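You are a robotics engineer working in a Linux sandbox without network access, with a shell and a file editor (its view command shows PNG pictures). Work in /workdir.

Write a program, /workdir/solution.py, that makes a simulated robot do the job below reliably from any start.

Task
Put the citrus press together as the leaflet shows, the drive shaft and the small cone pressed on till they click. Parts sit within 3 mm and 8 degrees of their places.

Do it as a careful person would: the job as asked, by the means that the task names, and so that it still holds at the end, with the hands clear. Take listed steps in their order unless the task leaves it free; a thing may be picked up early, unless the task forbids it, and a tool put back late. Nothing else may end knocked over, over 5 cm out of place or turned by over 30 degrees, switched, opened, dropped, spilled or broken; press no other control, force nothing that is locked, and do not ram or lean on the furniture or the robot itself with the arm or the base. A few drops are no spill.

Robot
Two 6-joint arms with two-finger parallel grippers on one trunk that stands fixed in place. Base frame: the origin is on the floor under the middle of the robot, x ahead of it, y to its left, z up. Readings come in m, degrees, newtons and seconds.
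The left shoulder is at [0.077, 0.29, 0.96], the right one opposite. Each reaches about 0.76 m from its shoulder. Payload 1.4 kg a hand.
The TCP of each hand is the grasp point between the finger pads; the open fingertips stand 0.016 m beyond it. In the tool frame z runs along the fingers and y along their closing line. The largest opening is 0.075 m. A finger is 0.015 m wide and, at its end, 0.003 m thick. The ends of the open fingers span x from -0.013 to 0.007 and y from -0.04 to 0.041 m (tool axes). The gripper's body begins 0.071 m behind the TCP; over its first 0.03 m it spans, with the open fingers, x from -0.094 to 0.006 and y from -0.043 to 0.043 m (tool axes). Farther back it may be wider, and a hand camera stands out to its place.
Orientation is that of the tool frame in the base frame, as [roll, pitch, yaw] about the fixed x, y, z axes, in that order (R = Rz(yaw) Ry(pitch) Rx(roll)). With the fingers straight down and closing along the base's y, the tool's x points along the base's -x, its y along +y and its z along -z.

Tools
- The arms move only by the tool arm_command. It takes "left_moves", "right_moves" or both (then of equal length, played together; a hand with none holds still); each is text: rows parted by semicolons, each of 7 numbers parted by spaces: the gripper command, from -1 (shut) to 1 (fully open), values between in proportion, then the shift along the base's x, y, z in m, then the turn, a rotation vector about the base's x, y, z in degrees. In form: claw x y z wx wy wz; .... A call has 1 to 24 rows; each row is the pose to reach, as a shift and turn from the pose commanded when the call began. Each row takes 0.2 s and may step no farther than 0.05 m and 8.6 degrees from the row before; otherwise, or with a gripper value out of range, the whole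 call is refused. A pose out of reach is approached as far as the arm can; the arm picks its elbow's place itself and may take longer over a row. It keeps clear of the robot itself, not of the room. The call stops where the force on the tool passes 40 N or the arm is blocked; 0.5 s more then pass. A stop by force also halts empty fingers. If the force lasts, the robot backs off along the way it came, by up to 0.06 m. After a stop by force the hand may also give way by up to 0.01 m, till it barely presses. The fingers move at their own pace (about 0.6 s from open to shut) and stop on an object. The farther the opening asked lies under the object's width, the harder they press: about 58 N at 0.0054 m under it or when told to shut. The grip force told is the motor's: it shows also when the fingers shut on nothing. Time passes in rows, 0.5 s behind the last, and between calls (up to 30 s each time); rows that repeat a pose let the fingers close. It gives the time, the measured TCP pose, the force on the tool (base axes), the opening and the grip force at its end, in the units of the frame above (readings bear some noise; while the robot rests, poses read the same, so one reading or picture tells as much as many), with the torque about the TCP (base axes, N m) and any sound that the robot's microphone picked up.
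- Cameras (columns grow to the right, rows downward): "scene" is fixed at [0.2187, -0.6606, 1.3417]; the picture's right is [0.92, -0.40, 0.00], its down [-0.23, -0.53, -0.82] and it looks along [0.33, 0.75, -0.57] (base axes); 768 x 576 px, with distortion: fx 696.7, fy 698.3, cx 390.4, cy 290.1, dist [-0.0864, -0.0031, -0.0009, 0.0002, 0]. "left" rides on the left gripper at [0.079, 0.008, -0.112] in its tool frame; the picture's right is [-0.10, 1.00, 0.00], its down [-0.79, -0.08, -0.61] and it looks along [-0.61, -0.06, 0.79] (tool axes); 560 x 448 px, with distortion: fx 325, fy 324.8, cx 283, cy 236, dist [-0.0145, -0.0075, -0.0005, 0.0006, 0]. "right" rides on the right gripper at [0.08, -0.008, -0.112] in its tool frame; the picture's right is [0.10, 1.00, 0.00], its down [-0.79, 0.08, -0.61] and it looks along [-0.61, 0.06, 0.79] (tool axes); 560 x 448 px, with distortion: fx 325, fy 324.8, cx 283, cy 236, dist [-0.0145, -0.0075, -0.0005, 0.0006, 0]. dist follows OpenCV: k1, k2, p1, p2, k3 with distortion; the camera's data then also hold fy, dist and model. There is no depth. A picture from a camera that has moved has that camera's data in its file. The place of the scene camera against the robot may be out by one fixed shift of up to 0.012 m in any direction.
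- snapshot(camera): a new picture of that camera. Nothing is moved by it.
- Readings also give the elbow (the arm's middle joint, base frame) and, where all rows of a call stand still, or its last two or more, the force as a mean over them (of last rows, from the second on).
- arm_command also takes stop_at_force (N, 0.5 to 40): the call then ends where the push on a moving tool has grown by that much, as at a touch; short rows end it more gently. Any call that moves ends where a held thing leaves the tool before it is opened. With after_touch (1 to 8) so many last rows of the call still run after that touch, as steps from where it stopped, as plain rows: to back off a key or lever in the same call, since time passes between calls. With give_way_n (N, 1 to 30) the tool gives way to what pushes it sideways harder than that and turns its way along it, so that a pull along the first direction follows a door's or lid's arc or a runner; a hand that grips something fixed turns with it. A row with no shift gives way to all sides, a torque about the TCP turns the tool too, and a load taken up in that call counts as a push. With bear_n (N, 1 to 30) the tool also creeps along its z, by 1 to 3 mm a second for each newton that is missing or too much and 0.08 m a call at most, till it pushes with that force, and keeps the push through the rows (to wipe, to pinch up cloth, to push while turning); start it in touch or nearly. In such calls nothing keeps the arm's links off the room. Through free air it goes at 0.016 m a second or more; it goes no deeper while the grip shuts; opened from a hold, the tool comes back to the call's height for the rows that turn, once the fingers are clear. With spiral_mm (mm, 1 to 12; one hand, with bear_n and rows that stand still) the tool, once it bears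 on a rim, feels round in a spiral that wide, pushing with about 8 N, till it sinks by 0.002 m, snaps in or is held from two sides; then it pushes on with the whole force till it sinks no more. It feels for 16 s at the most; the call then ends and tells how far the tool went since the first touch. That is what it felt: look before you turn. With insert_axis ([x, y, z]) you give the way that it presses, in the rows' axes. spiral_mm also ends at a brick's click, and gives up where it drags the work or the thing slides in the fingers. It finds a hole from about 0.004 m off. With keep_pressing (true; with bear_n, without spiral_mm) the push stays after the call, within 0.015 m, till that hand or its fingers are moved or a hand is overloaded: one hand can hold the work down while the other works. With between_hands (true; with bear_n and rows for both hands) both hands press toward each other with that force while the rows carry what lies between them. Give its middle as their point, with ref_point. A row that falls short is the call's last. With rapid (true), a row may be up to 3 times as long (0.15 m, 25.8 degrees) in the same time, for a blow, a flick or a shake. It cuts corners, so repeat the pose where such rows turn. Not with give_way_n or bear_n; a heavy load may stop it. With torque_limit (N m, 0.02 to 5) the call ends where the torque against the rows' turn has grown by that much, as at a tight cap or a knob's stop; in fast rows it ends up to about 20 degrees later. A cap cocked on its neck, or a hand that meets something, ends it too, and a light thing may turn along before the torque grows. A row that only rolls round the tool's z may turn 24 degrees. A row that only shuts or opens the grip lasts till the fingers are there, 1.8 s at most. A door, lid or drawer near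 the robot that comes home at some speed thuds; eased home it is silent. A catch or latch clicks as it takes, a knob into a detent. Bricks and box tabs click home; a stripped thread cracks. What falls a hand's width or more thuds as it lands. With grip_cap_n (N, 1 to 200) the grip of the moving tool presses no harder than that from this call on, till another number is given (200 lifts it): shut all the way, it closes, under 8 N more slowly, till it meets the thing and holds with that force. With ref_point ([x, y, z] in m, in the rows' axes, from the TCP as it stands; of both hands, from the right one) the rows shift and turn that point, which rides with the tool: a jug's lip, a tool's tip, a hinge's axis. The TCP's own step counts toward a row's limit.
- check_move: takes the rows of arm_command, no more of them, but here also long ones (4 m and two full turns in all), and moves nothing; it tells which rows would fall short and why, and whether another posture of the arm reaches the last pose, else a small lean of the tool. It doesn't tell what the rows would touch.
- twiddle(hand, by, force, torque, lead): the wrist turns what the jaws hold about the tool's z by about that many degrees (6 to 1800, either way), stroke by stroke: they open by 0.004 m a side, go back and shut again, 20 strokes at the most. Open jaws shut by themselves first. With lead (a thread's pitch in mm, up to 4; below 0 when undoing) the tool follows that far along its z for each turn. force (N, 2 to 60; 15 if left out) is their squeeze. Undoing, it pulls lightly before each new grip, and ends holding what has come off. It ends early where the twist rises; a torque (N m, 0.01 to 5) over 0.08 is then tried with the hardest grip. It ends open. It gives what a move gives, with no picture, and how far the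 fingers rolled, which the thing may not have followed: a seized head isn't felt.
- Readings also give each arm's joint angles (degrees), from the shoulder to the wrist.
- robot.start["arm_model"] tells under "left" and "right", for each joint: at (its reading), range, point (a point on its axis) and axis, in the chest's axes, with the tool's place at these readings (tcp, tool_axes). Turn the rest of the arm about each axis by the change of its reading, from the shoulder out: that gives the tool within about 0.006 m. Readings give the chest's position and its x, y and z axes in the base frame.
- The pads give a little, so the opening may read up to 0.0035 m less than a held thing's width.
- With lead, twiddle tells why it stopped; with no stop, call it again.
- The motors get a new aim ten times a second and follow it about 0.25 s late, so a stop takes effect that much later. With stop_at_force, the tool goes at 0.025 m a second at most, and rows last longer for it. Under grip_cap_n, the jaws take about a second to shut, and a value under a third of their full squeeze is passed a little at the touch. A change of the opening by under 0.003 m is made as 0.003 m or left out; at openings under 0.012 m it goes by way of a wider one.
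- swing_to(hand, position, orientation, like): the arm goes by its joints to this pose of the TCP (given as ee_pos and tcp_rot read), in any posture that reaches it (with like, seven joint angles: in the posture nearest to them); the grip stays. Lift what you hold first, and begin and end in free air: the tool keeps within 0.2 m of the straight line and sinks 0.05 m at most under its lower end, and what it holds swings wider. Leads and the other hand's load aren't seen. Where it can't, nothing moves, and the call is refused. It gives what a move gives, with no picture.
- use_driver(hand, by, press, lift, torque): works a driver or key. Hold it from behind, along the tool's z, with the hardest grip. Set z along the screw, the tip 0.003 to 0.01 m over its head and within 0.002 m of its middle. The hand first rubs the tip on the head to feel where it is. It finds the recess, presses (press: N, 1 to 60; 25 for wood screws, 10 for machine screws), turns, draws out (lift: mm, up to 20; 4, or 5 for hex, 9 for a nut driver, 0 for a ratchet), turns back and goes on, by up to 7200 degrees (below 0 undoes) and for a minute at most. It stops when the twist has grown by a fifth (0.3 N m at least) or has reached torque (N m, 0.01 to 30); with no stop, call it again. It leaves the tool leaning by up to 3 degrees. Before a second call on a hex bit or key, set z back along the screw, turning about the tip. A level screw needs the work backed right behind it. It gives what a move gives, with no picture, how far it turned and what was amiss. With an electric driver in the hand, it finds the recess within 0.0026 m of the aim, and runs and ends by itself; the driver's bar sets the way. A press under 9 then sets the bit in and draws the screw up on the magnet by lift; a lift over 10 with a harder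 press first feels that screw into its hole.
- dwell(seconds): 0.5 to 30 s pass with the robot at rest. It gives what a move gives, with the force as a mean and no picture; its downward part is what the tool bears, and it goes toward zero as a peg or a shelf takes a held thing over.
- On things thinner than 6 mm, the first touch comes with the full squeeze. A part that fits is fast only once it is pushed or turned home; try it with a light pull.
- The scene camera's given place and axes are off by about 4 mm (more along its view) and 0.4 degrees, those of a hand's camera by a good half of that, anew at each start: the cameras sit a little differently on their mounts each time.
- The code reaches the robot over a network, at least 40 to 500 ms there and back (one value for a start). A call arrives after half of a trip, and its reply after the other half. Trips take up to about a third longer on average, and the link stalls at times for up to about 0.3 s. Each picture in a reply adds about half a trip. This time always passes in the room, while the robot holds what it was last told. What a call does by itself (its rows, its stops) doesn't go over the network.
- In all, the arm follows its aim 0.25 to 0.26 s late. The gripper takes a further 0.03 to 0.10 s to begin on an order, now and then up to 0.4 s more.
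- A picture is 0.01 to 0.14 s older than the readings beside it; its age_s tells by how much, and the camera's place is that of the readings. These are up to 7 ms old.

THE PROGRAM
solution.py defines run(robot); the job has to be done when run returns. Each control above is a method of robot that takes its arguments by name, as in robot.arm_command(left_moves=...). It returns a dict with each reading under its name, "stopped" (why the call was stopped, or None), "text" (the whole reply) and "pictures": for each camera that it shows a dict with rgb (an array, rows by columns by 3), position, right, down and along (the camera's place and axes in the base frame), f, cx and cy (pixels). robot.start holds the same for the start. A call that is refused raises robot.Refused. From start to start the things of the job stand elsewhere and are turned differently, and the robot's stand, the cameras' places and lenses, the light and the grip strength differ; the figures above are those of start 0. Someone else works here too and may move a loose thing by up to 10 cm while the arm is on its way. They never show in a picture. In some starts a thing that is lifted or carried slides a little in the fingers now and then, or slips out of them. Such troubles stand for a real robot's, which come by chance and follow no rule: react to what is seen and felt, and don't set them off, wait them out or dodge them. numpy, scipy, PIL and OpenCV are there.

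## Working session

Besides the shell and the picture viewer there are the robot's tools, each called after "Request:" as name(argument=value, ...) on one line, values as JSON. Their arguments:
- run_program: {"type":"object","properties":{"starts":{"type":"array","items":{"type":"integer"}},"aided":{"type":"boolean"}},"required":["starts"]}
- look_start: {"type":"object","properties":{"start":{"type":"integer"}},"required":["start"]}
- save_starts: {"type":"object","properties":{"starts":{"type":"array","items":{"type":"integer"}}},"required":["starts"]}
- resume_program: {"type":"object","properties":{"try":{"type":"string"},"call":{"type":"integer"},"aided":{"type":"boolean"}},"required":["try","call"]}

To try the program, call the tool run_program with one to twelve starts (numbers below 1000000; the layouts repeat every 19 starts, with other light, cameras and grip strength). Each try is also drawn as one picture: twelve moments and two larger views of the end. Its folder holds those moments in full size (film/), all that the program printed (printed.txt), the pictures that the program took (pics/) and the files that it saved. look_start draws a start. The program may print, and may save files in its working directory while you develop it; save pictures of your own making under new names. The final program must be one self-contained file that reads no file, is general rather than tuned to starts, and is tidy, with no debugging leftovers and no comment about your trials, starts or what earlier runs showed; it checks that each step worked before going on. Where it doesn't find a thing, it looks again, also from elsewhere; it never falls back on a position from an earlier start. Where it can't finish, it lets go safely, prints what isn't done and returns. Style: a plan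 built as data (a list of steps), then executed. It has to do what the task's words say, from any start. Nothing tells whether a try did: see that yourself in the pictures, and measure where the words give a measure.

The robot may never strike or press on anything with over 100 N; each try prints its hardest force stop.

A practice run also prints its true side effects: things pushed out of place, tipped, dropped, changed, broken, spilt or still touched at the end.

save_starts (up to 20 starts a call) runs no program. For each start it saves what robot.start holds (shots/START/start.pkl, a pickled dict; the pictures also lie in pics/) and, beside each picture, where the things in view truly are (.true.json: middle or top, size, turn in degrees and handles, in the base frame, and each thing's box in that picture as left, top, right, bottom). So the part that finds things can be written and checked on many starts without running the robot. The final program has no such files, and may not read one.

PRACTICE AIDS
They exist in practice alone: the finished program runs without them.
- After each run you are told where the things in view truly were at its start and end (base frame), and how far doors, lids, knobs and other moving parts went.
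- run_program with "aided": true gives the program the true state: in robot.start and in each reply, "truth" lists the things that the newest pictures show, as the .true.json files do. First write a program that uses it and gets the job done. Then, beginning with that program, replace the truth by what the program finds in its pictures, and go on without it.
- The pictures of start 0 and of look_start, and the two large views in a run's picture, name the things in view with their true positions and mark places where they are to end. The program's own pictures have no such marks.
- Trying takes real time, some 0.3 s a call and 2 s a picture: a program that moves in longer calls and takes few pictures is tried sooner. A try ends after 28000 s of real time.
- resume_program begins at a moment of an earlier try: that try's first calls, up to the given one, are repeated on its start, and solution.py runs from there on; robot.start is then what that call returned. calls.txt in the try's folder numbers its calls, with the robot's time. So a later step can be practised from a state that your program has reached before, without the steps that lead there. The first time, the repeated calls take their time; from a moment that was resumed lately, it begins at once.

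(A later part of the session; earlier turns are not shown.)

View /workdir/tmp/a.png

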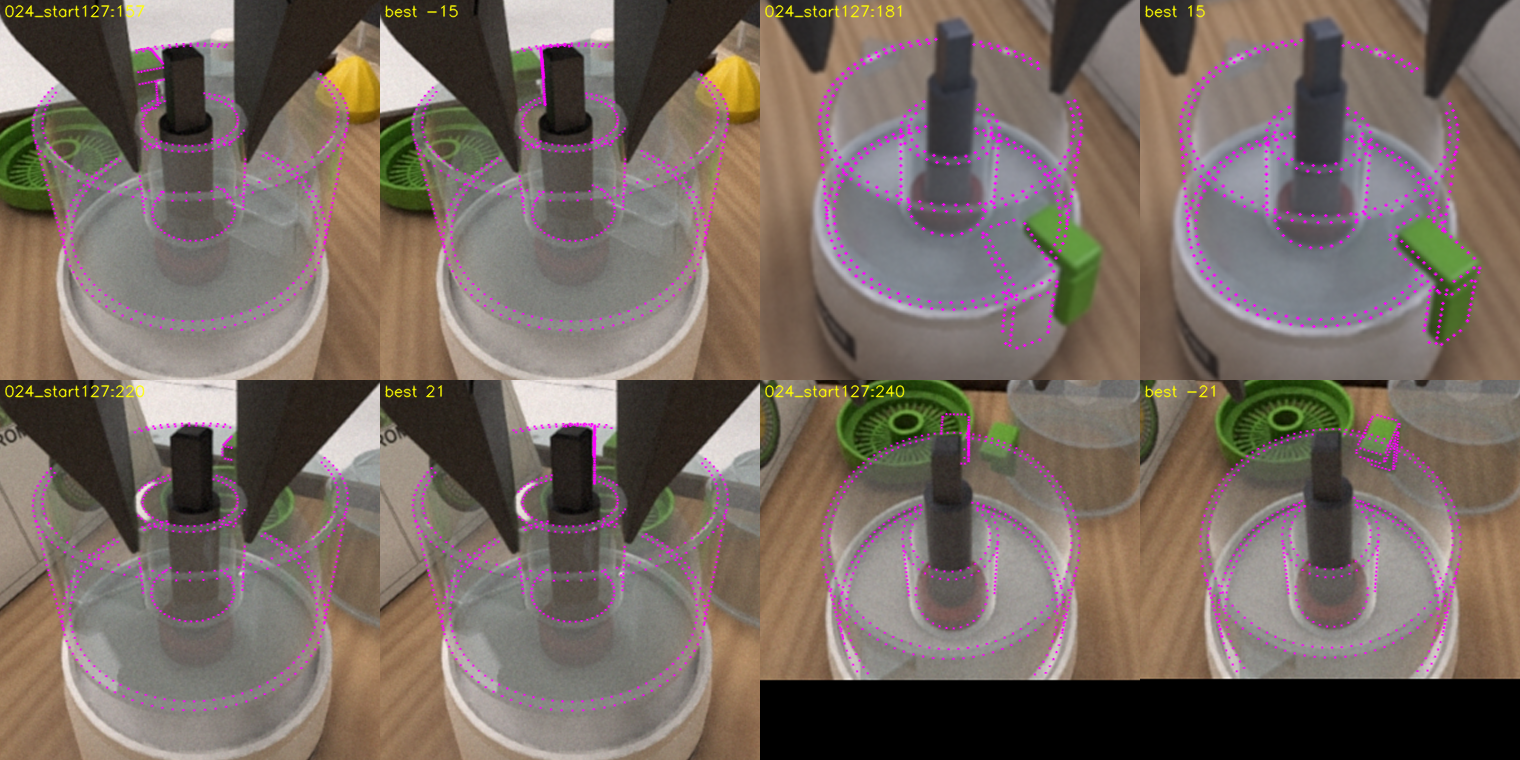

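```bash
cd /workdir && wc -l dev/src/*.py && grep -n "def \|^class " dev/src/60_rig.py dev/src/40_vision.py && cat tmp/al.py
```

```text
  175 dev/src/10_math.py
  192 dev/src/20_shapes.py
  174 dev/src/30_belief.py
  373 dev/src/40_vision.py
  276 dev/src/50_plan.py
  240 dev/src/60_rig.py
  521 dev/src/70_job.py
 1951 total
dev/src/60_rig.py:6:def fell_short(text):
dev/src/60_rig.py:12:class Rig:
dev/src/60_rig.py:15:    def __init__(self, robot):
dev/src/60_rig.py:24:    def space(self, hand):
dev/src/60_rig.py:27:    def holder(self, name):
dev/src/60_rig.py:31:    def play(self, hand, poses):
dev/src/60_rig.py:53:    def set_fingers(self, hand, opening):
dev/src/60_rig.py:57:    def drive(self, hand, goal, stride, rest=1):
dev/src/60_rig.py:63:    def travel(self, hand, goal):
dev/src/60_rig.py:74:    def slide(self, hand, step, stride=10 * MM):
dev/src/60_rig.py:81:    def rise(self, hand, height):
dev/src/60_rig.py:88:    def miss(self, name, goal):
dev/src/60_rig.py:93:    def way_to(self, hand, name, goal):
dev/src/60_rig.py:97:    def bring(self, hand, name, goal, within, tries=4):
dev/src/60_rig.py:105:    def strain(self, hand):
dev/src/60_rig.py:109:    def thread(self, hand, name, goal, height, stride=10, patience=14):
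dev/src/60_rig.py:126:    def glide(self, hand, name, goal, gate, gently):
dev/src/60_rig.py:141:    def wiggle(self, hand, name, twist):
dev/src/60_rig.py:149:    def press(self, hand, stance, point, force):
dev/src/60_rig.py:159:    def ease(self, hand):
dev/src/60_rig.py:163:    def look(self, camera):
dev/src/60_rig.py:166:    def track(self, view):
dev/src/60_rig.py:191:    def refit(self, view, name, doubt, pivots=(0,)):
dev/src/60_rig.py:205:    def vote(self, view, name):
dev/src/60_rig.py:214:    def align(self, view, name):
dev/src/60_rig.py:222:    def lead(self, name):
dev/src/60_rig.py:228:    def search(self, view, name, perches=()):
dev/src/40_vision.py:50:class Outline:
dev/src/40_vision.py:58:    def slopes(self):
dev/src/40_vision.py:62:class View:
dev/src/40_vision.py:65:    def __init__(self, camera, picture):
dev/src/40_vision.py:77:    def likeness(tone, colour):
dev/src/40_vision.py:83:    def pixel(self, points):
dev/src/40_vision.py:93:    def sample(image, pixels):
dev/src/40_vision.py:98:    def framed(self, pixels):
dev/src/40_vision.py:101:    def visible(self, belief, name, points, through_itself=False, through_glass=True):
dev/src/40_vision.py:113:    def outline(self, belief, name):
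dev/src/40_vision.py:137:    def match(self, outline, window):
dev/src/40_vision.py:152:    def edginess(self, pixels, normals, reach=0):
dev/src/40_vision.py:163:    def colour_share(self, belief, name, colour, points, through_itself=True):
dev/src/40_vision.py:171:    def told(self, belief, guess, name, outline, gaps, sureness, window):
dev/src/40_vision.py:182:    def refine(self, belief, guess, name, windows):
dev/src/40_vision.py:194:    def fit(self, belief, name):
dev/src/40_vision.py:221:    def colour_fit(self, belief, name):
dev/src/40_vision.py:229:    def shown(self, belief, name):
dev/src/40_vision.py:233:    def bare(self, belief, name):
dev/src/40_vision.py:238:    def socket_heading(self, belief, name):
dev/src/40_vision.py:248:    def label_votes(self, belief):
dev/src/40_vision.py:261:    def spin_scores(self, belief, name, angles, colour=None, spots=None):
dev/src/40_vision.py:273:    def heading_votes(self, belief, name):
dev/src/40_vision.py:282:    def candidates(self, belief, name, level):
dev/src/40_vision.py:286:        def plan_view(image, height):
dev/src/40_vision.py:314:    def try_at(self, belief, name, parent, local, cov):
dev/src/40_vision.py:325:    def find(self, belief, name):
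dev/src/40_vision.py:336:def landmark(belief, name):
dev/src/40_vision.py:341:def squashed(belief, name):
dev/src/40_vision.py:345:def slice_points(inner, outer, height):
dev/src/40_vision.py:349:def peaks(score, count, apart, share):
dev/src/40_vision.py:356:def read_pose(reading, hand):
dev/src/40_vision.py:360:def first_belief(start):
import sys; sys.path.insert(0,'/workdir/dev')
from dv import *
np.set_printoptions(precision=0, suppress=True, linewidth=250)
ims=[];lab=[]
for item in sys.argv[1:]:
    run,at=item.split(':')
    for i,c,d,x,y in views(run):
        if i==int(at):
            v=View(c,d); a=np.arange(-24,24.1,3); sc=v.spin_scores(y,'jug',a); n=[];sh=[];ct=[]
            for t in a:
                g=y.copy(); g.local['jug']=y.local['jug']@turn(Z,t); o=v.outline(g,'jug'); n.append(o.on_line.sum()); s_,c_=v.colour_share(g,'jug','green',HEADINGS['jug'][2]*MM,False); sh.append(100*s_); ct.append(c_)
            print(item,'\n sc',sc,'\n n ',np.array(n),'\n green',np.array(sh),'\n cnt',np.array(ct))
            g=y.copy(); g.local['jug']=y.local['jug']@turn(Z,a[sc.argmax()])
            ims+=[draw(v,y,['jug'],around='jug',size=380),draw(v,g,['jug'],around='jug',size=380)]; lab+=[item,'best %d'%a[sc.argmax()]]
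mont(ims,'/workdir/tmp/a.png',4,1,lab)
```

```bash
cd /workdir && cat dev/src/60_rig.py
```

```text
# ---------------------------------------------------------------- the robot

RUN_UP = 14     # mm


def fell_short(text):
    """Whether a reply tells of a row that the arm missed by more than a trifle."""
    return any(float(metres) > 0.002 or float(degrees) > 3
               for metres, degrees in re.findall(r'short by ([\d.]+) m and ([\d.]+) degrees', text))


class Rig:
    """Moves the arms and takes pictures, and keeps the belief up to date with both."""

    def __init__(self, robot):
        self.robot, self.reading = robot, robot.start
        self.belief = first_belief(robot.start)
        self.command = {hand: read_pose(robot.start, hand) for hand in SIDE}
        self.opening = dict.fromkeys(SIDE, FULL_OPENING)
        self.bounds = 0.3, 0.5, -0.1, 0.1
        self.votes = {}
        self.clicked = False

    def space(self, hand):
        return Space(self.belief, self.bounds, hand)

    def holder(self, name):
        parent = self.belief.parent.get(name)
        return parent if parent in SIDE else None

    def play(self, hand, poses):
        """Commands the TCP through poses, given as they would be read."""
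        claw = 2 * self.opening[hand] / FULL_OPENING - 1
        while poses:
            rows = [np.r_[claw, gap(self.command[hand], T) / (1, 1, 1, DEG, DEG, DEG)] for T in poses[:24]]
            moves = '; '.join(' '.join(f'{value:.5f}' for value in row) for row in rows)
            width = self.belief.opening[hand]
            try:
                self.reading = self.robot.arm_command(**{hand + '_moves': moves})
            except self.robot.Refused as refusal:
                raise Trouble(f'a move was refused: {refusal}') from refusal
            for side in SIDE:
                self.belief.follow(side, read_pose(self.reading, side), self.reading[side + '_grip_width'])
            self.clicked |= any(sound in str(self.reading.get('heard')) for sound in ('snap', 'click'))
            stop = self.reading['stopped'] or fell_short(self.reading['text']) and 'the arm cannot get there'
            self.command[hand] = read_pose(self.reading, hand) if stop else poses[len(rows) - 1]
            # A soft part that only eases its press on the pads is reported lost, though the fingers stay as they were.
            false_alarm = stop and re.search(r'row (\d+).*left the tool', stop)
            if stop and not (false_alarm and self.belief.opening[hand] > width - 3 * MM):
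                raise Trouble(stop)
            poses = poses[int(false_alarm[1]) - 1 if stop else 24:]

    def set_fingers(self, hand, opening):
        self.opening[hand] = opening
        self.play(hand, [self.command[hand]] * 6)

    def drive(self, hand, goal, stride, rest=1):
        """Takes the command straight to the given joint readings, and rests there for so many rows."""
        path = between(hand, joints_for(hand, self.command[hand]), goal, stride)
        poses = [link_poses(hand, joints)[-1] for joints in path]
        self.play(hand, poses + poses[-1:] * rest)

    def travel(self, hand, goal):
        """Takes the arm to the given joint readings over everything in the way."""
        space = self.space(hand)
        opening = max(self.belief.opening[hand], self.opening[hand])
        way, slack = space.route(goal, opening)
        if slack < min(0, space.slack(way[0], opening)) - 3 * MM:
            raise Trouble(f'there is no free way for the {hand} arm')
        for corner in way[1:]:
            if np.abs(corner - self.belief.joints[hand]).max() > 1:
                self.drive(hand, corner, (22 if space.load else 35) * MM)

    def slide(self, hand, step, stride=10 * MM):
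        """Moves the TCP straight by a true shift and turn."""
        goal = self.belief.reading_for(hand, moved(self.belief.where(hand), step))
        whole = gap(read_pose(self.reading, hand), link_poses(hand, goal)[-1])
        count = int(max(np.linalg.norm(whole[:3]) / stride, np.linalg.norm(whole[3:]) / (3 * DEG))) + 1
        self.play(hand, [moved(self.command[hand], share * whole) for share in np.r_[np.arange(1, count + 1) / count, 1]])

    def rise(self, hand, height):
        """Takes the hand straight up, as far as its joints let it."""
        tcp = self.belief.where(hand)
        heights = [h for h in np.linspace(height, 0, 9) if joint_room(self.belief.reading_for(hand, raised(tcp, h))) > 0]
        if heights and heights[0] > MM:
            self.slide(hand, np.r_[heights[0] * Z, 0, 0, 0])

    def miss(self, name, goal):
        """How far a frame is from a pose: sideways and upward in mm, and turned in degrees."""
        step = gap(goal, self.belief.where(name))
        return np.array([np.linalg.norm(step[:2]) / MM, step[2] / MM, np.linalg.norm(step[3:]) / DEG])

    def way_to(self, hand, name, goal):
        """The hand's shift and turn that takes the named frame, its own or its load's, to the goal."""
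        return gap(self.belief.where(hand), goal @ self.belief.where(hand, name))

    def bring(self, hand, name, goal, within, tries=4):
        """Corrects the soft arm till the frame is at the goal. A height that is good enough is left as it is."""
        for _ in range(tries):
            miss = self.miss(name, goal)
            if all(np.abs(miss) <= within):
                break
            self.slide(hand, self.way_to(hand, name, raised(goal, miss[1] * MM * (abs(miss[1]) <= within[1]))))

    def strain(self, hand):
        """How far the command lies beyond where the hand has got to."""
        return gap(read_pose(self.reading, hand), self.command[hand])

    def thread(self, hand, name, goal, height, stride=10, patience=14):
        """Moves a frame along the upright through the goal, to a height over it (all in mm).

        Gives False if it is held up, with the command farther ahead than the patience allows.
        """
        sense = np.sign(height - self.miss(name, goal)[1])
        while (left := sense * (height - (now := self.miss(name, goal)[1]))) > 1:
            strain = self.strain(hand)
            if sense * strain[2] / MM > patience + 4 * (sense > 0):
                return False
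            steering = 0.6 * self.way_to(hand, name, raised(goal, now * MM))
            if np.linalg.norm(strain[:2]) > 6 * MM or np.linalg.norm(strain[3:]) > 3.2 * DEG:
                steering = -0.2 * strain * (1, 1, 0, 1, 1, 1)
            advance = min(max(left - 5, min(left + 0.5, 5)), stride)
            self.slide(hand, steering + np.r_[sense * advance * MM * Z, 0, 0, 0], 5 * MM)
        return True

    def glide(self, hand, name, goal, gate, gently):
        """Leads a frame into a close fit at the height gate. Gives False if it is held up.

        A joint that starts from rest sticks and throws the tool aside, so the fit is met on the
        move, after a run-up in which the aim settles.
        """
        for again in range(3):
            if again:
                self.thread(hand, name, goal, gate + RUN_UP)
            self.thread(hand, name, goal, gate + 3, 3)
            if all(self.miss(name, goal)[[0, 2]] < (0.6, 1.2)):
                break
        patience = np.clip(4 - self.strain(hand)[2] / MM, 7, 12) if gently else 14
        return self.thread(hand, name, goal, gate - 6, 3 if gently else 4, patience)

    def wiggle(self, hand, name, twist):
        """Circles a held thing on the rim that it rests on, and twists it to and fro, to let it drop in."""
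        grasp = self.belief.where(hand, name)
        middle = self.command[hand] @ inverse(grasp)
        swell = np.r_[np.linspace(0.2, 1, 20), 0.6, 0.3, 0, 0]
        self.play(hand, [pose(7 * MM * size * np.array([np.cos(k), np.sin(k), 0])) @ middle
                         @ turn(Z, twist * size * np.sin(0.7 * k)) @ grasp for k, size in enumerate(swell)])

    def press(self, hand, stance, point, force):
        """Pushes straight down at a point, with the arm at the joint readings stance.

        The wrist is far softer than the shoulder, so a command that merely lies deeper would shove
        the work sideways. Each joint is sent as far beyond its place as the force bends it.
        """
        twists = joint_twists(hand, link_poses(hand, stance + self.belief.joint_errors(hand)))
        bend = twists @ np.r_[-Z, np.cross(point, -Z)] * force / STIFFNESS
        self.drive(hand, (stance + bend).clip(JOINT_LOW, JOINT_HIGH), 8 * MM, rest=3)

    def ease(self, hand):
        """Takes the strain off the arm, which would plunge on letting go."""
        self.drive(hand, joints_for(hand, raised(read_pose(self.reading, hand), 2 * MM)), 20 * MM)

    def look(self, camera):
        return View(camera, self.robot.snapshot(camera=camera)['pictures'][camera])

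    def track(self, view):
        """Fits all known things to a picture. Gives the quality for each one that should be in it."""
        belief = self.belief
        if view.camera in SIDE and view.camera not in map(self.holder, belief.things()):
            fitted, quality = view.fit(belief, view.camera)
            belief = fitted if quality and quality > TRACKED else belief
        outlines = {name: view.outline(belief, name) for name in belief.things()}
        names = sorted((name for name in outlines if outlines[name]),
                       key=lambda name: -outlines[name].weights.sum() * SHARPNESS[name] ** 3)
        best = None
        for first in range(min(3, len(names))):
            result, seen = belief, {}
            for name in 2 * (names[first:] + names[:first]):
                if seen.get(name, 0) < TRACKED:
                    fitted, quality = view.fit(result, name)
                    seen[name] = quality or 0.0
                    result = fitted if seen[name] >= TRACKED else result
            good = [quality for quality in seen.values() if quality >= TRACKED]
            if best is None or sum(good) > best[0]:
                best = sum(good), result, seen
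            if len(good) >= min(3, 0.6 * len(names)) and np.mean(good) > 0.8:
                break
        _, self.belief, seen = best or (0, belief, {})
        return seen

    def refit(self, view, name, doubt, pivots=(0,)):
        """Fits a thing again on the guess that it has shifted, or pivoted between the pads. Gives the quality."""
        results = []
        for pivot in pivots:
            trial = self.belief.copy()
            trial.local[name] = PINCH @ turn(Y, pivot) @ inverse(PINCH) @ trial.local[name]
            trial.loosen(name, doubt)
            fitted, quality = view.fit(trial, name)
            results.append((fitted, (quality or 0.0) * view.colour_fit(fitted, name)))
        fitted, quality = max(results, key=lambda result: result[1])
        if quality >= TRACKED:
            self.belief = fitted
        return quality

    def vote(self, view, name):
        """Counts what a picture tells of a thing's heading, and turns the belief if it is outvoted."""
        self.votes[name] = self.votes.get(name, 0) + view.heading_votes(self.belief, name)
        error = wrap(self.votes[name].argmax() * HEADING_STEP - heading(self.belief.where(name)), HEADINGS[name][0])
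        if abs(error) > 1.5 * HEADING_STEP:
            self.belief.respin(name, error)
            self.belief.loosen(name, variance(0.5, 0, 0, 6))
            self.refit(view, name, variance(0, 0, 0, 0))

    def align(self, view, name):
        """Turns the belief of a thing if the picture clearly shows it spun a little, as it may between the fingers."""
        angles = np.r_[0, np.arange(-24, 24.1, 1.5)]
        scores = view.spin_scores(self.belief, name, angles)
        if scores.max() > max(scores[0], 0) + 20:
            self.belief.respin(name, angles[scores.argmax()])
            self.refit(view, name, variance(0, 0, 0, 1))

    def lead(self, name):
        """By how many votes the best heading of a thing leads those a quarter or a half turn from it."""
        votes = self.votes.get(name, np.zeros(4))
        quarters = np.roll(votes, -votes.argmax())[::len(votes) // 4]
        return quarters[0] - quarters[1:].max()

    def search(self, view, name, perches=()):
        """Seeks a thing in one picture: all over the table, and on the perches (parent, pose, doubt)."""
        belief = self.belief.copy()
        belief.forget(name)
        results = [view.try_at(belief, name, *perch) for perch in perches] + [view.find(belief, name)]
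        fitted, quality = max(results, key=lambda result: result[1] or 0)
        if not quality or quality < FOUND:
            return False
        self.belief = fitted
        self.votes.pop(name, None)
        return True
```

```bash
cd /workdir && sed -n 1,48p dev/src/40_vision.py && sed -n 160,282p dev/src/40_vision.py && grep -n "align" dev/src/70_job.py dev/hook.py && cat tmp/sv0.py
```

```text
# ---------------------------------------------------------------- pictures

# Log ratios red/green and green/blue with their spreads, then the range of log brightness against the table's.
COLOURS = {
    'wood': (0.21, 0.29, 0.07, 0.09, -9, 9),
    'red': (1.0, 0.13, 0.3, 0.22, -9, 9),
    'orange': (0.55, 0.62, 0.17, 0.22, -9, 9),
    'yellow': (0.2, 1.3, 0.14, 0.4, -9, 9),
    'green': (-0.36, 0.8, 0.22, 0.35, -9, 9),
    'white': (0.01, 0.03, 0.07, 0.09, 0.1, 9),
    'glass': (0.05, 0.08, 0.07, 0.09, -0.6, 0.45),
    'dark': (0.07, 0.08, 0.14, 0.16, -9, -0.35),
}
# Level slices through each thing that show its colour: colour, inner and outer radius, height.
SLICES = {
    'base': [('white', 8, 45, 51)],
    'shaft holder': [('white', 15, 25, 5)],
    'drive shaft': [('dark', 0, 6, 30), ('dark', 0, 6, 55), ('dark', 0, 4, 78)],
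    'seal ring': [('red', 10.5, 14, 8)],
    'jug': [('glass', 0, 44, 20)],
    'strainer': [('green', 40, 49, 12), ('green', 12, 40, 4)],
    'wiper': [('orange', 7, 11, 24)],
    'small cone': [('green', 0, 18, 12)],
    'large cone': [('yellow', 0, 25, 12)],
    'dust cover': [('glass', 0, 44, 40), ('white', 0, 8, 88)],
    'yoghurt dome': [('glass', 0, 85, 25), ('white', 0, 9, 80)],
}
# Things that aren't round: the turn after which they look the same, and coloured spots that tell their heading.
HEADINGS = {
    'base': (360, None, None),
    'drive shaft': (90, 'dark', arc(7, 90.6, 45, 315, 4)),
    'jug': (360, 'green', np.array([(x, y, 42.3) for x in (54, 61, 68) for y in (-4.5, 0, 4.5)])),
    'wiper': (90, 'orange', np.r_[arc(20, 24.4, 0, 270, 4), arc(25, 24.4, 0, 270, 4), arc(34, 15.4, 0, 270, 4)]),
}
# How much of its outline a thing usually shows where it is.
SHARPNESS = {'base': .7, 'strainer': .68, 'large cone': .7, 'seal ring': .66, 'small cone': .66, 'wiper': .54,
             'shaft holder': .68, 'drive shaft': .6, 'jug': .42, 'dust cover': .48, 'yoghurt dome': .42,
             'left': .8, 'right': .8}
LOOKALIKE = {'jug': 'dust cover', 'dust cover': 'jug'}
TRACKED, FOUND = 0.6, 0.75
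HEADING_STEP = 5
ROUND_RING = 29.7 * MM      # the opening under which the fingers squash the ring
CELL = 2 * MM
GRID = np.stack(np.meshgrid(np.arange(0.1, 0.8, CELL), np.arange(-0.42, 0.42, CELL), [TABLE], indexing='ij'), -1)[:, :, 0]
FIT_NOISE = variance(0.12, 0.12, 0.12, 0.3)
LYING_LOOSE = variance(7, 0.2, 0.1, 8)


        across, along = ((gx * nx + gy * ny) ** 2).sum(3), ((gx * ny - gy * nx) ** 2).sum(3)
        return across / (across + 4 * along + 16)

    def colour_share(self, belief, name, colour, points, through_itself=True):
        """How much the visible ones of these points have the colour, and how many are visible."""
        points = points[self.visible(belief, name, points, through_itself)]
        if not len(points):
            return 0.0, 0
        tone = self.sample(self.tone, self.pixel(carry(belief.where(name, self.lens), points)))
        return self.likeness(tone, colour).mean(), len(points)

    def told(self, belief, guess, name, outline, gaps, sureness, window):
        """The belief after measuring the gaps between the picture's edges and the outline of the guess."""
        weights = outline.weights * sureness
        weights = weights / (1 + weights.sum() / 50) / (0.55 * window) ** 2
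        slopes, noise = outline.slopes(), FIT_NOISE
        if squashed(belief, name):      # its size then tells little of its distance
            sight = np.r_[belief.where(self.lens, name)[:3, 3], 0, 0, 0]
            noise = noise + np.outer(0.05 * sight, 0.05 * sight)
        return belief.told(name, self.lens, guess.where(name, self.lens), slopes.T @ (slopes * weights[:, None]),
                           slopes.T @ (weights * gaps), noise, rounds=2)

    def refine(self, belief, guess, name, windows):
        """Pulls the outline onto the picture's edges. Gives the new belief and the quality of the fit."""
        for window in windows:
            outline = self.outline(guess, name)
            if outline is None:
                return belief, 0.0
            gaps, sureness = self.match(outline, window)
            guess, surprise = self.told(belief, guess, name, outline, gaps, sureness, window)
        fitting = self.edginess(outline.pixels, outline.normals)[:, 0, 0] * np.exp(-0.5 * (gaps / 0.7) ** 2)
        share = fitting @ outline.weights / (outline.weights.sum() + 2)
        return guess, share / SHARPNESS[name] / (1 + (surprise / 40) ** 2)

    def fit(self, belief, name):
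        """Seeks a thing as far round its believed place as the doubt allows. Gives the belief and the quality."""
        outline = self.outline(belief, name)
        if outline is None:
            return belief, None
        doubt = belief.doubt(name, self.lens)
        flow = outline.flow.mean(0)
        spread = flow @ doubt @ flow.T + np.eye(2)
        slopes = outline.slopes() - outline.normals @ flow
        warps = np.einsum('ni,ij,nj->n', slopes, doubt, slopes)
        warp = np.sqrt(max(warps[group].mean() for group in (outline.on_line, ~outline.on_line) if group.any()))
        windows = [w for w in (4, 3, 2.2, 1.6) if w < 1.5 * warp] + [1.5, 1.2, 0.9, 0.7, 0.7]
        reach = int(min(3 * np.sqrt(spread.diagonal().max()), 60))
        if reach < 5:
            return self.refine(belief, belief, name, windows)
        some = slice(None, None, 1 + len(outline.pixels) // 120)
        score = np.average(self.edginess(outline.pixels[some], outline.normals[some], reach), 0, outline.weights[some])
        score = cv2.GaussianBlur(score, (0, 0), np.clip(warp / 2, 0.3, 2))
        shifts = np.dstack(np.meshgrid(*[np.arange(-reach, reach + 1)] * 2))
        score /= 1 + (np.einsum('rci,ij,rcj->rc', shifts, np.linalg.inv(spread), shifts) / 16) ** 2
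        results = []
        for row, column in peaks(score, 3, 3, 0.75):
            gaps = outline.normals @ shifts[row, column]
            guess = self.told(belief, belief, name, outline, gaps, 1.0, 2 + 3 * warp)[0]
            results.append(self.refine(belief, guess, name, windows))
        return max(results, key=lambda result: result[1], default=(belief, 0.0))

    def colour_fit(self, belief, name):
        """How far a thing has its own colours, with the table's round it, from 0 to 1."""
        shares = [self.colour_share(belief, name, colour, slice_points(*disc)) for colour, *disc in SLICES[name]]
        own = np.mean([share for share, count in shares if count] or [1.0])
        around = arc(SHAPES[name].radius / MM + 7, 0, 0, 350, 36) * MM
        wood, count = self.colour_share(belief, name, 'wood', around, through_itself=False)
        return min(1, own / 0.6) * (1 if belief.parent[name] or count < 6 else min(1, wood / 0.35))

    def shown(self, belief, name):
        """The share of a thing that is in the picture with nothing else before it."""
        return self.visible(belief, name, SHAPES[name].corners, through_itself=True).mean()

    def bare(self, belief, name):
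        """How much bare table shows where a thing should be."""
        wood, count = self.colour_share(belief, name, 'wood', slice_points(*SLICES[name][0][1:]))
        return wood * min(1, count / 16)

    def socket_heading(self, belief, name):
        """The heading of the dark square in a thing's underside, from its fourth moment; None if there is none."""
        spots = np.add.outer(*np.outer((1, 1j), np.arange(-11, 11.1, 0.25)))
        points = np.dstack([spots.real, spots.imag, np.zeros(spots.shape)]) * MM
        green = self.sample(self.image, self.pixel(carry(belief.where(name, self.lens), points)))[..., 1]
        dark = ((np.percentile(green, 60) - green) / (np.percentile(green, 60) - green.min() + 1) * 1.4 - 0.2).clip(0, 1)
        area = dark.sum() / 16
        moment = (dark * (spots - np.average(spots, weights=dark + 1e-9)) ** 4).sum() / 16
        return np.angle(-moment) / 4 / DEG if 60 < area < 160 and abs(moment) > area ** 3 / 150 else None

    def label_votes(self, belief):
        """For each heading of the base, how much darker than the rest of the wall its label's place then is."""
        back = turn(Z, -heading(belief.where('base')))
        rows = [carry(back, arc(55.6, height, 0, 360, 360 // HEADING_STEP + 1)[:-1]) * MM for height in (11, 20, 26, 36)]
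        pixels = self.pixel(carry(belief.where('base', self.lens), np.array(rows)))
        seen = np.all([self.visible(belief, 'base', row, through_glass=False) for row in rows], axis=0)
        sight, outward = belief.where(self.lens, 'base')[:3, 3] - rows[1], rows[1] * (1, 1, 0) / (55.6 * MM)
        facing = (sight * outward).sum(1) / np.linalg.norm(sight, axis=1)
        seen &= (facing > 0.25) & (np.linalg.norm(pixels[0] - pixels[3], axis=1) > 6)
        light = self.sample(self.tone, pixels)[..., 2]
        dark = seen * ((light[[0, 3]].min(0) - light[1:3].mean(0)) / 0.1 - 1).clip(-1, 1)
        return 2 * sum(np.roll(dark, behind // HEADING_STEP) for behind in range(60, 121, HEADING_STEP))

    def spin_scores(self, belief, name, angles, colour=None, spots=None):
        """How well a thing's straight edges, and any coloured spots, fit the picture when it is turned by each angle."""
        guess, scores = belief.copy(), np.zeros(len(angles))
        for k, angle in enumerate(angles):
            guess.local[name] = belief.local[name] @ turn(Z, angle)
            outline = self.outline(guess, name)
            if outline and outline.on_line.any():
                edges = self.edginess(outline.pixels[outline.on_line], outline.normals[outline.on_line]) - 0.3
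                share, count = self.colour_share(guess, name, colour, spots * MM, False) if colour else (0, 0)
                scores[k] = edges.sum() + ((share - 0.4) * count / len(spots) * len(edges) / 2 if count else 0)
        return scores

    def heading_votes(self, belief, name):
        """For each heading of the thing in the room, how much the picture of it and its riders speaks for it."""
        angles = np.arange(0, HEADINGS[name][0], HEADING_STEP) - heading(belief.where(name))
        votes = self.label_votes(belief) if name == 'base' else np.zeros(len(angles))
        for member, (period, *marks) in HEADINGS.items():
            if name in (member, belief.parent.get(member)):
                votes += np.resize(self.spin_scores(belief, member, angles[:period // HEADING_STEP], *marks), len(votes))
        return votes

    def candidates(self, belief, name, level):
dev/src/70_job.py:92:                    rig.align(view, name)
import sys; sys.path.insert(0,'/workdir/dev')
from dv import *
class Fake:
    Refused=Exception
for run in sys.argv[1:]:
    L=load(run); V=views(run); f=Fake(); f.start=L[0][2]; job=Job(f); t=time.time()
    k=0
    for i,c,d,x,y in V:
        if i>6: break
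        for n,kw,o in L[k+1:i+1]:
            if 'left_ee_pos' in o and n!='snapshot':
                for h in SIDE: job.rig.belief.follow(h,read_pose(o,h),o[h+'_grip_width'])
        k=i; job.observe(View(c,d))
    b=job.rig.belief
    print(run,'%.0fs'%(time.time()-t),'lead %.0f'%job.rig.lead('base'),' '.join('%s(%d,%d|%d%s)'%(short(n),*b.where(n)[:2,3]*1000,job.sightings[n],' h%.0f'%heading(b.where(n)) if n in HEADINGS else '') for n in b.things()),job.missing())
# align on a logged case
for run,at in (('019_start83',140),('019_start83',135),('019_start79',175),('018_start71',344)):
    for i,c,d,x,y in views(run):
        if i==at:
            r=Rig.__new__(Rig); r.belief=y; h=heading(y.where('jug')); r.align(View(c,d),'jug'); print(run,at,'%.1f -> %.1f'%(h,heading(r.belief.where('jug'))))
```

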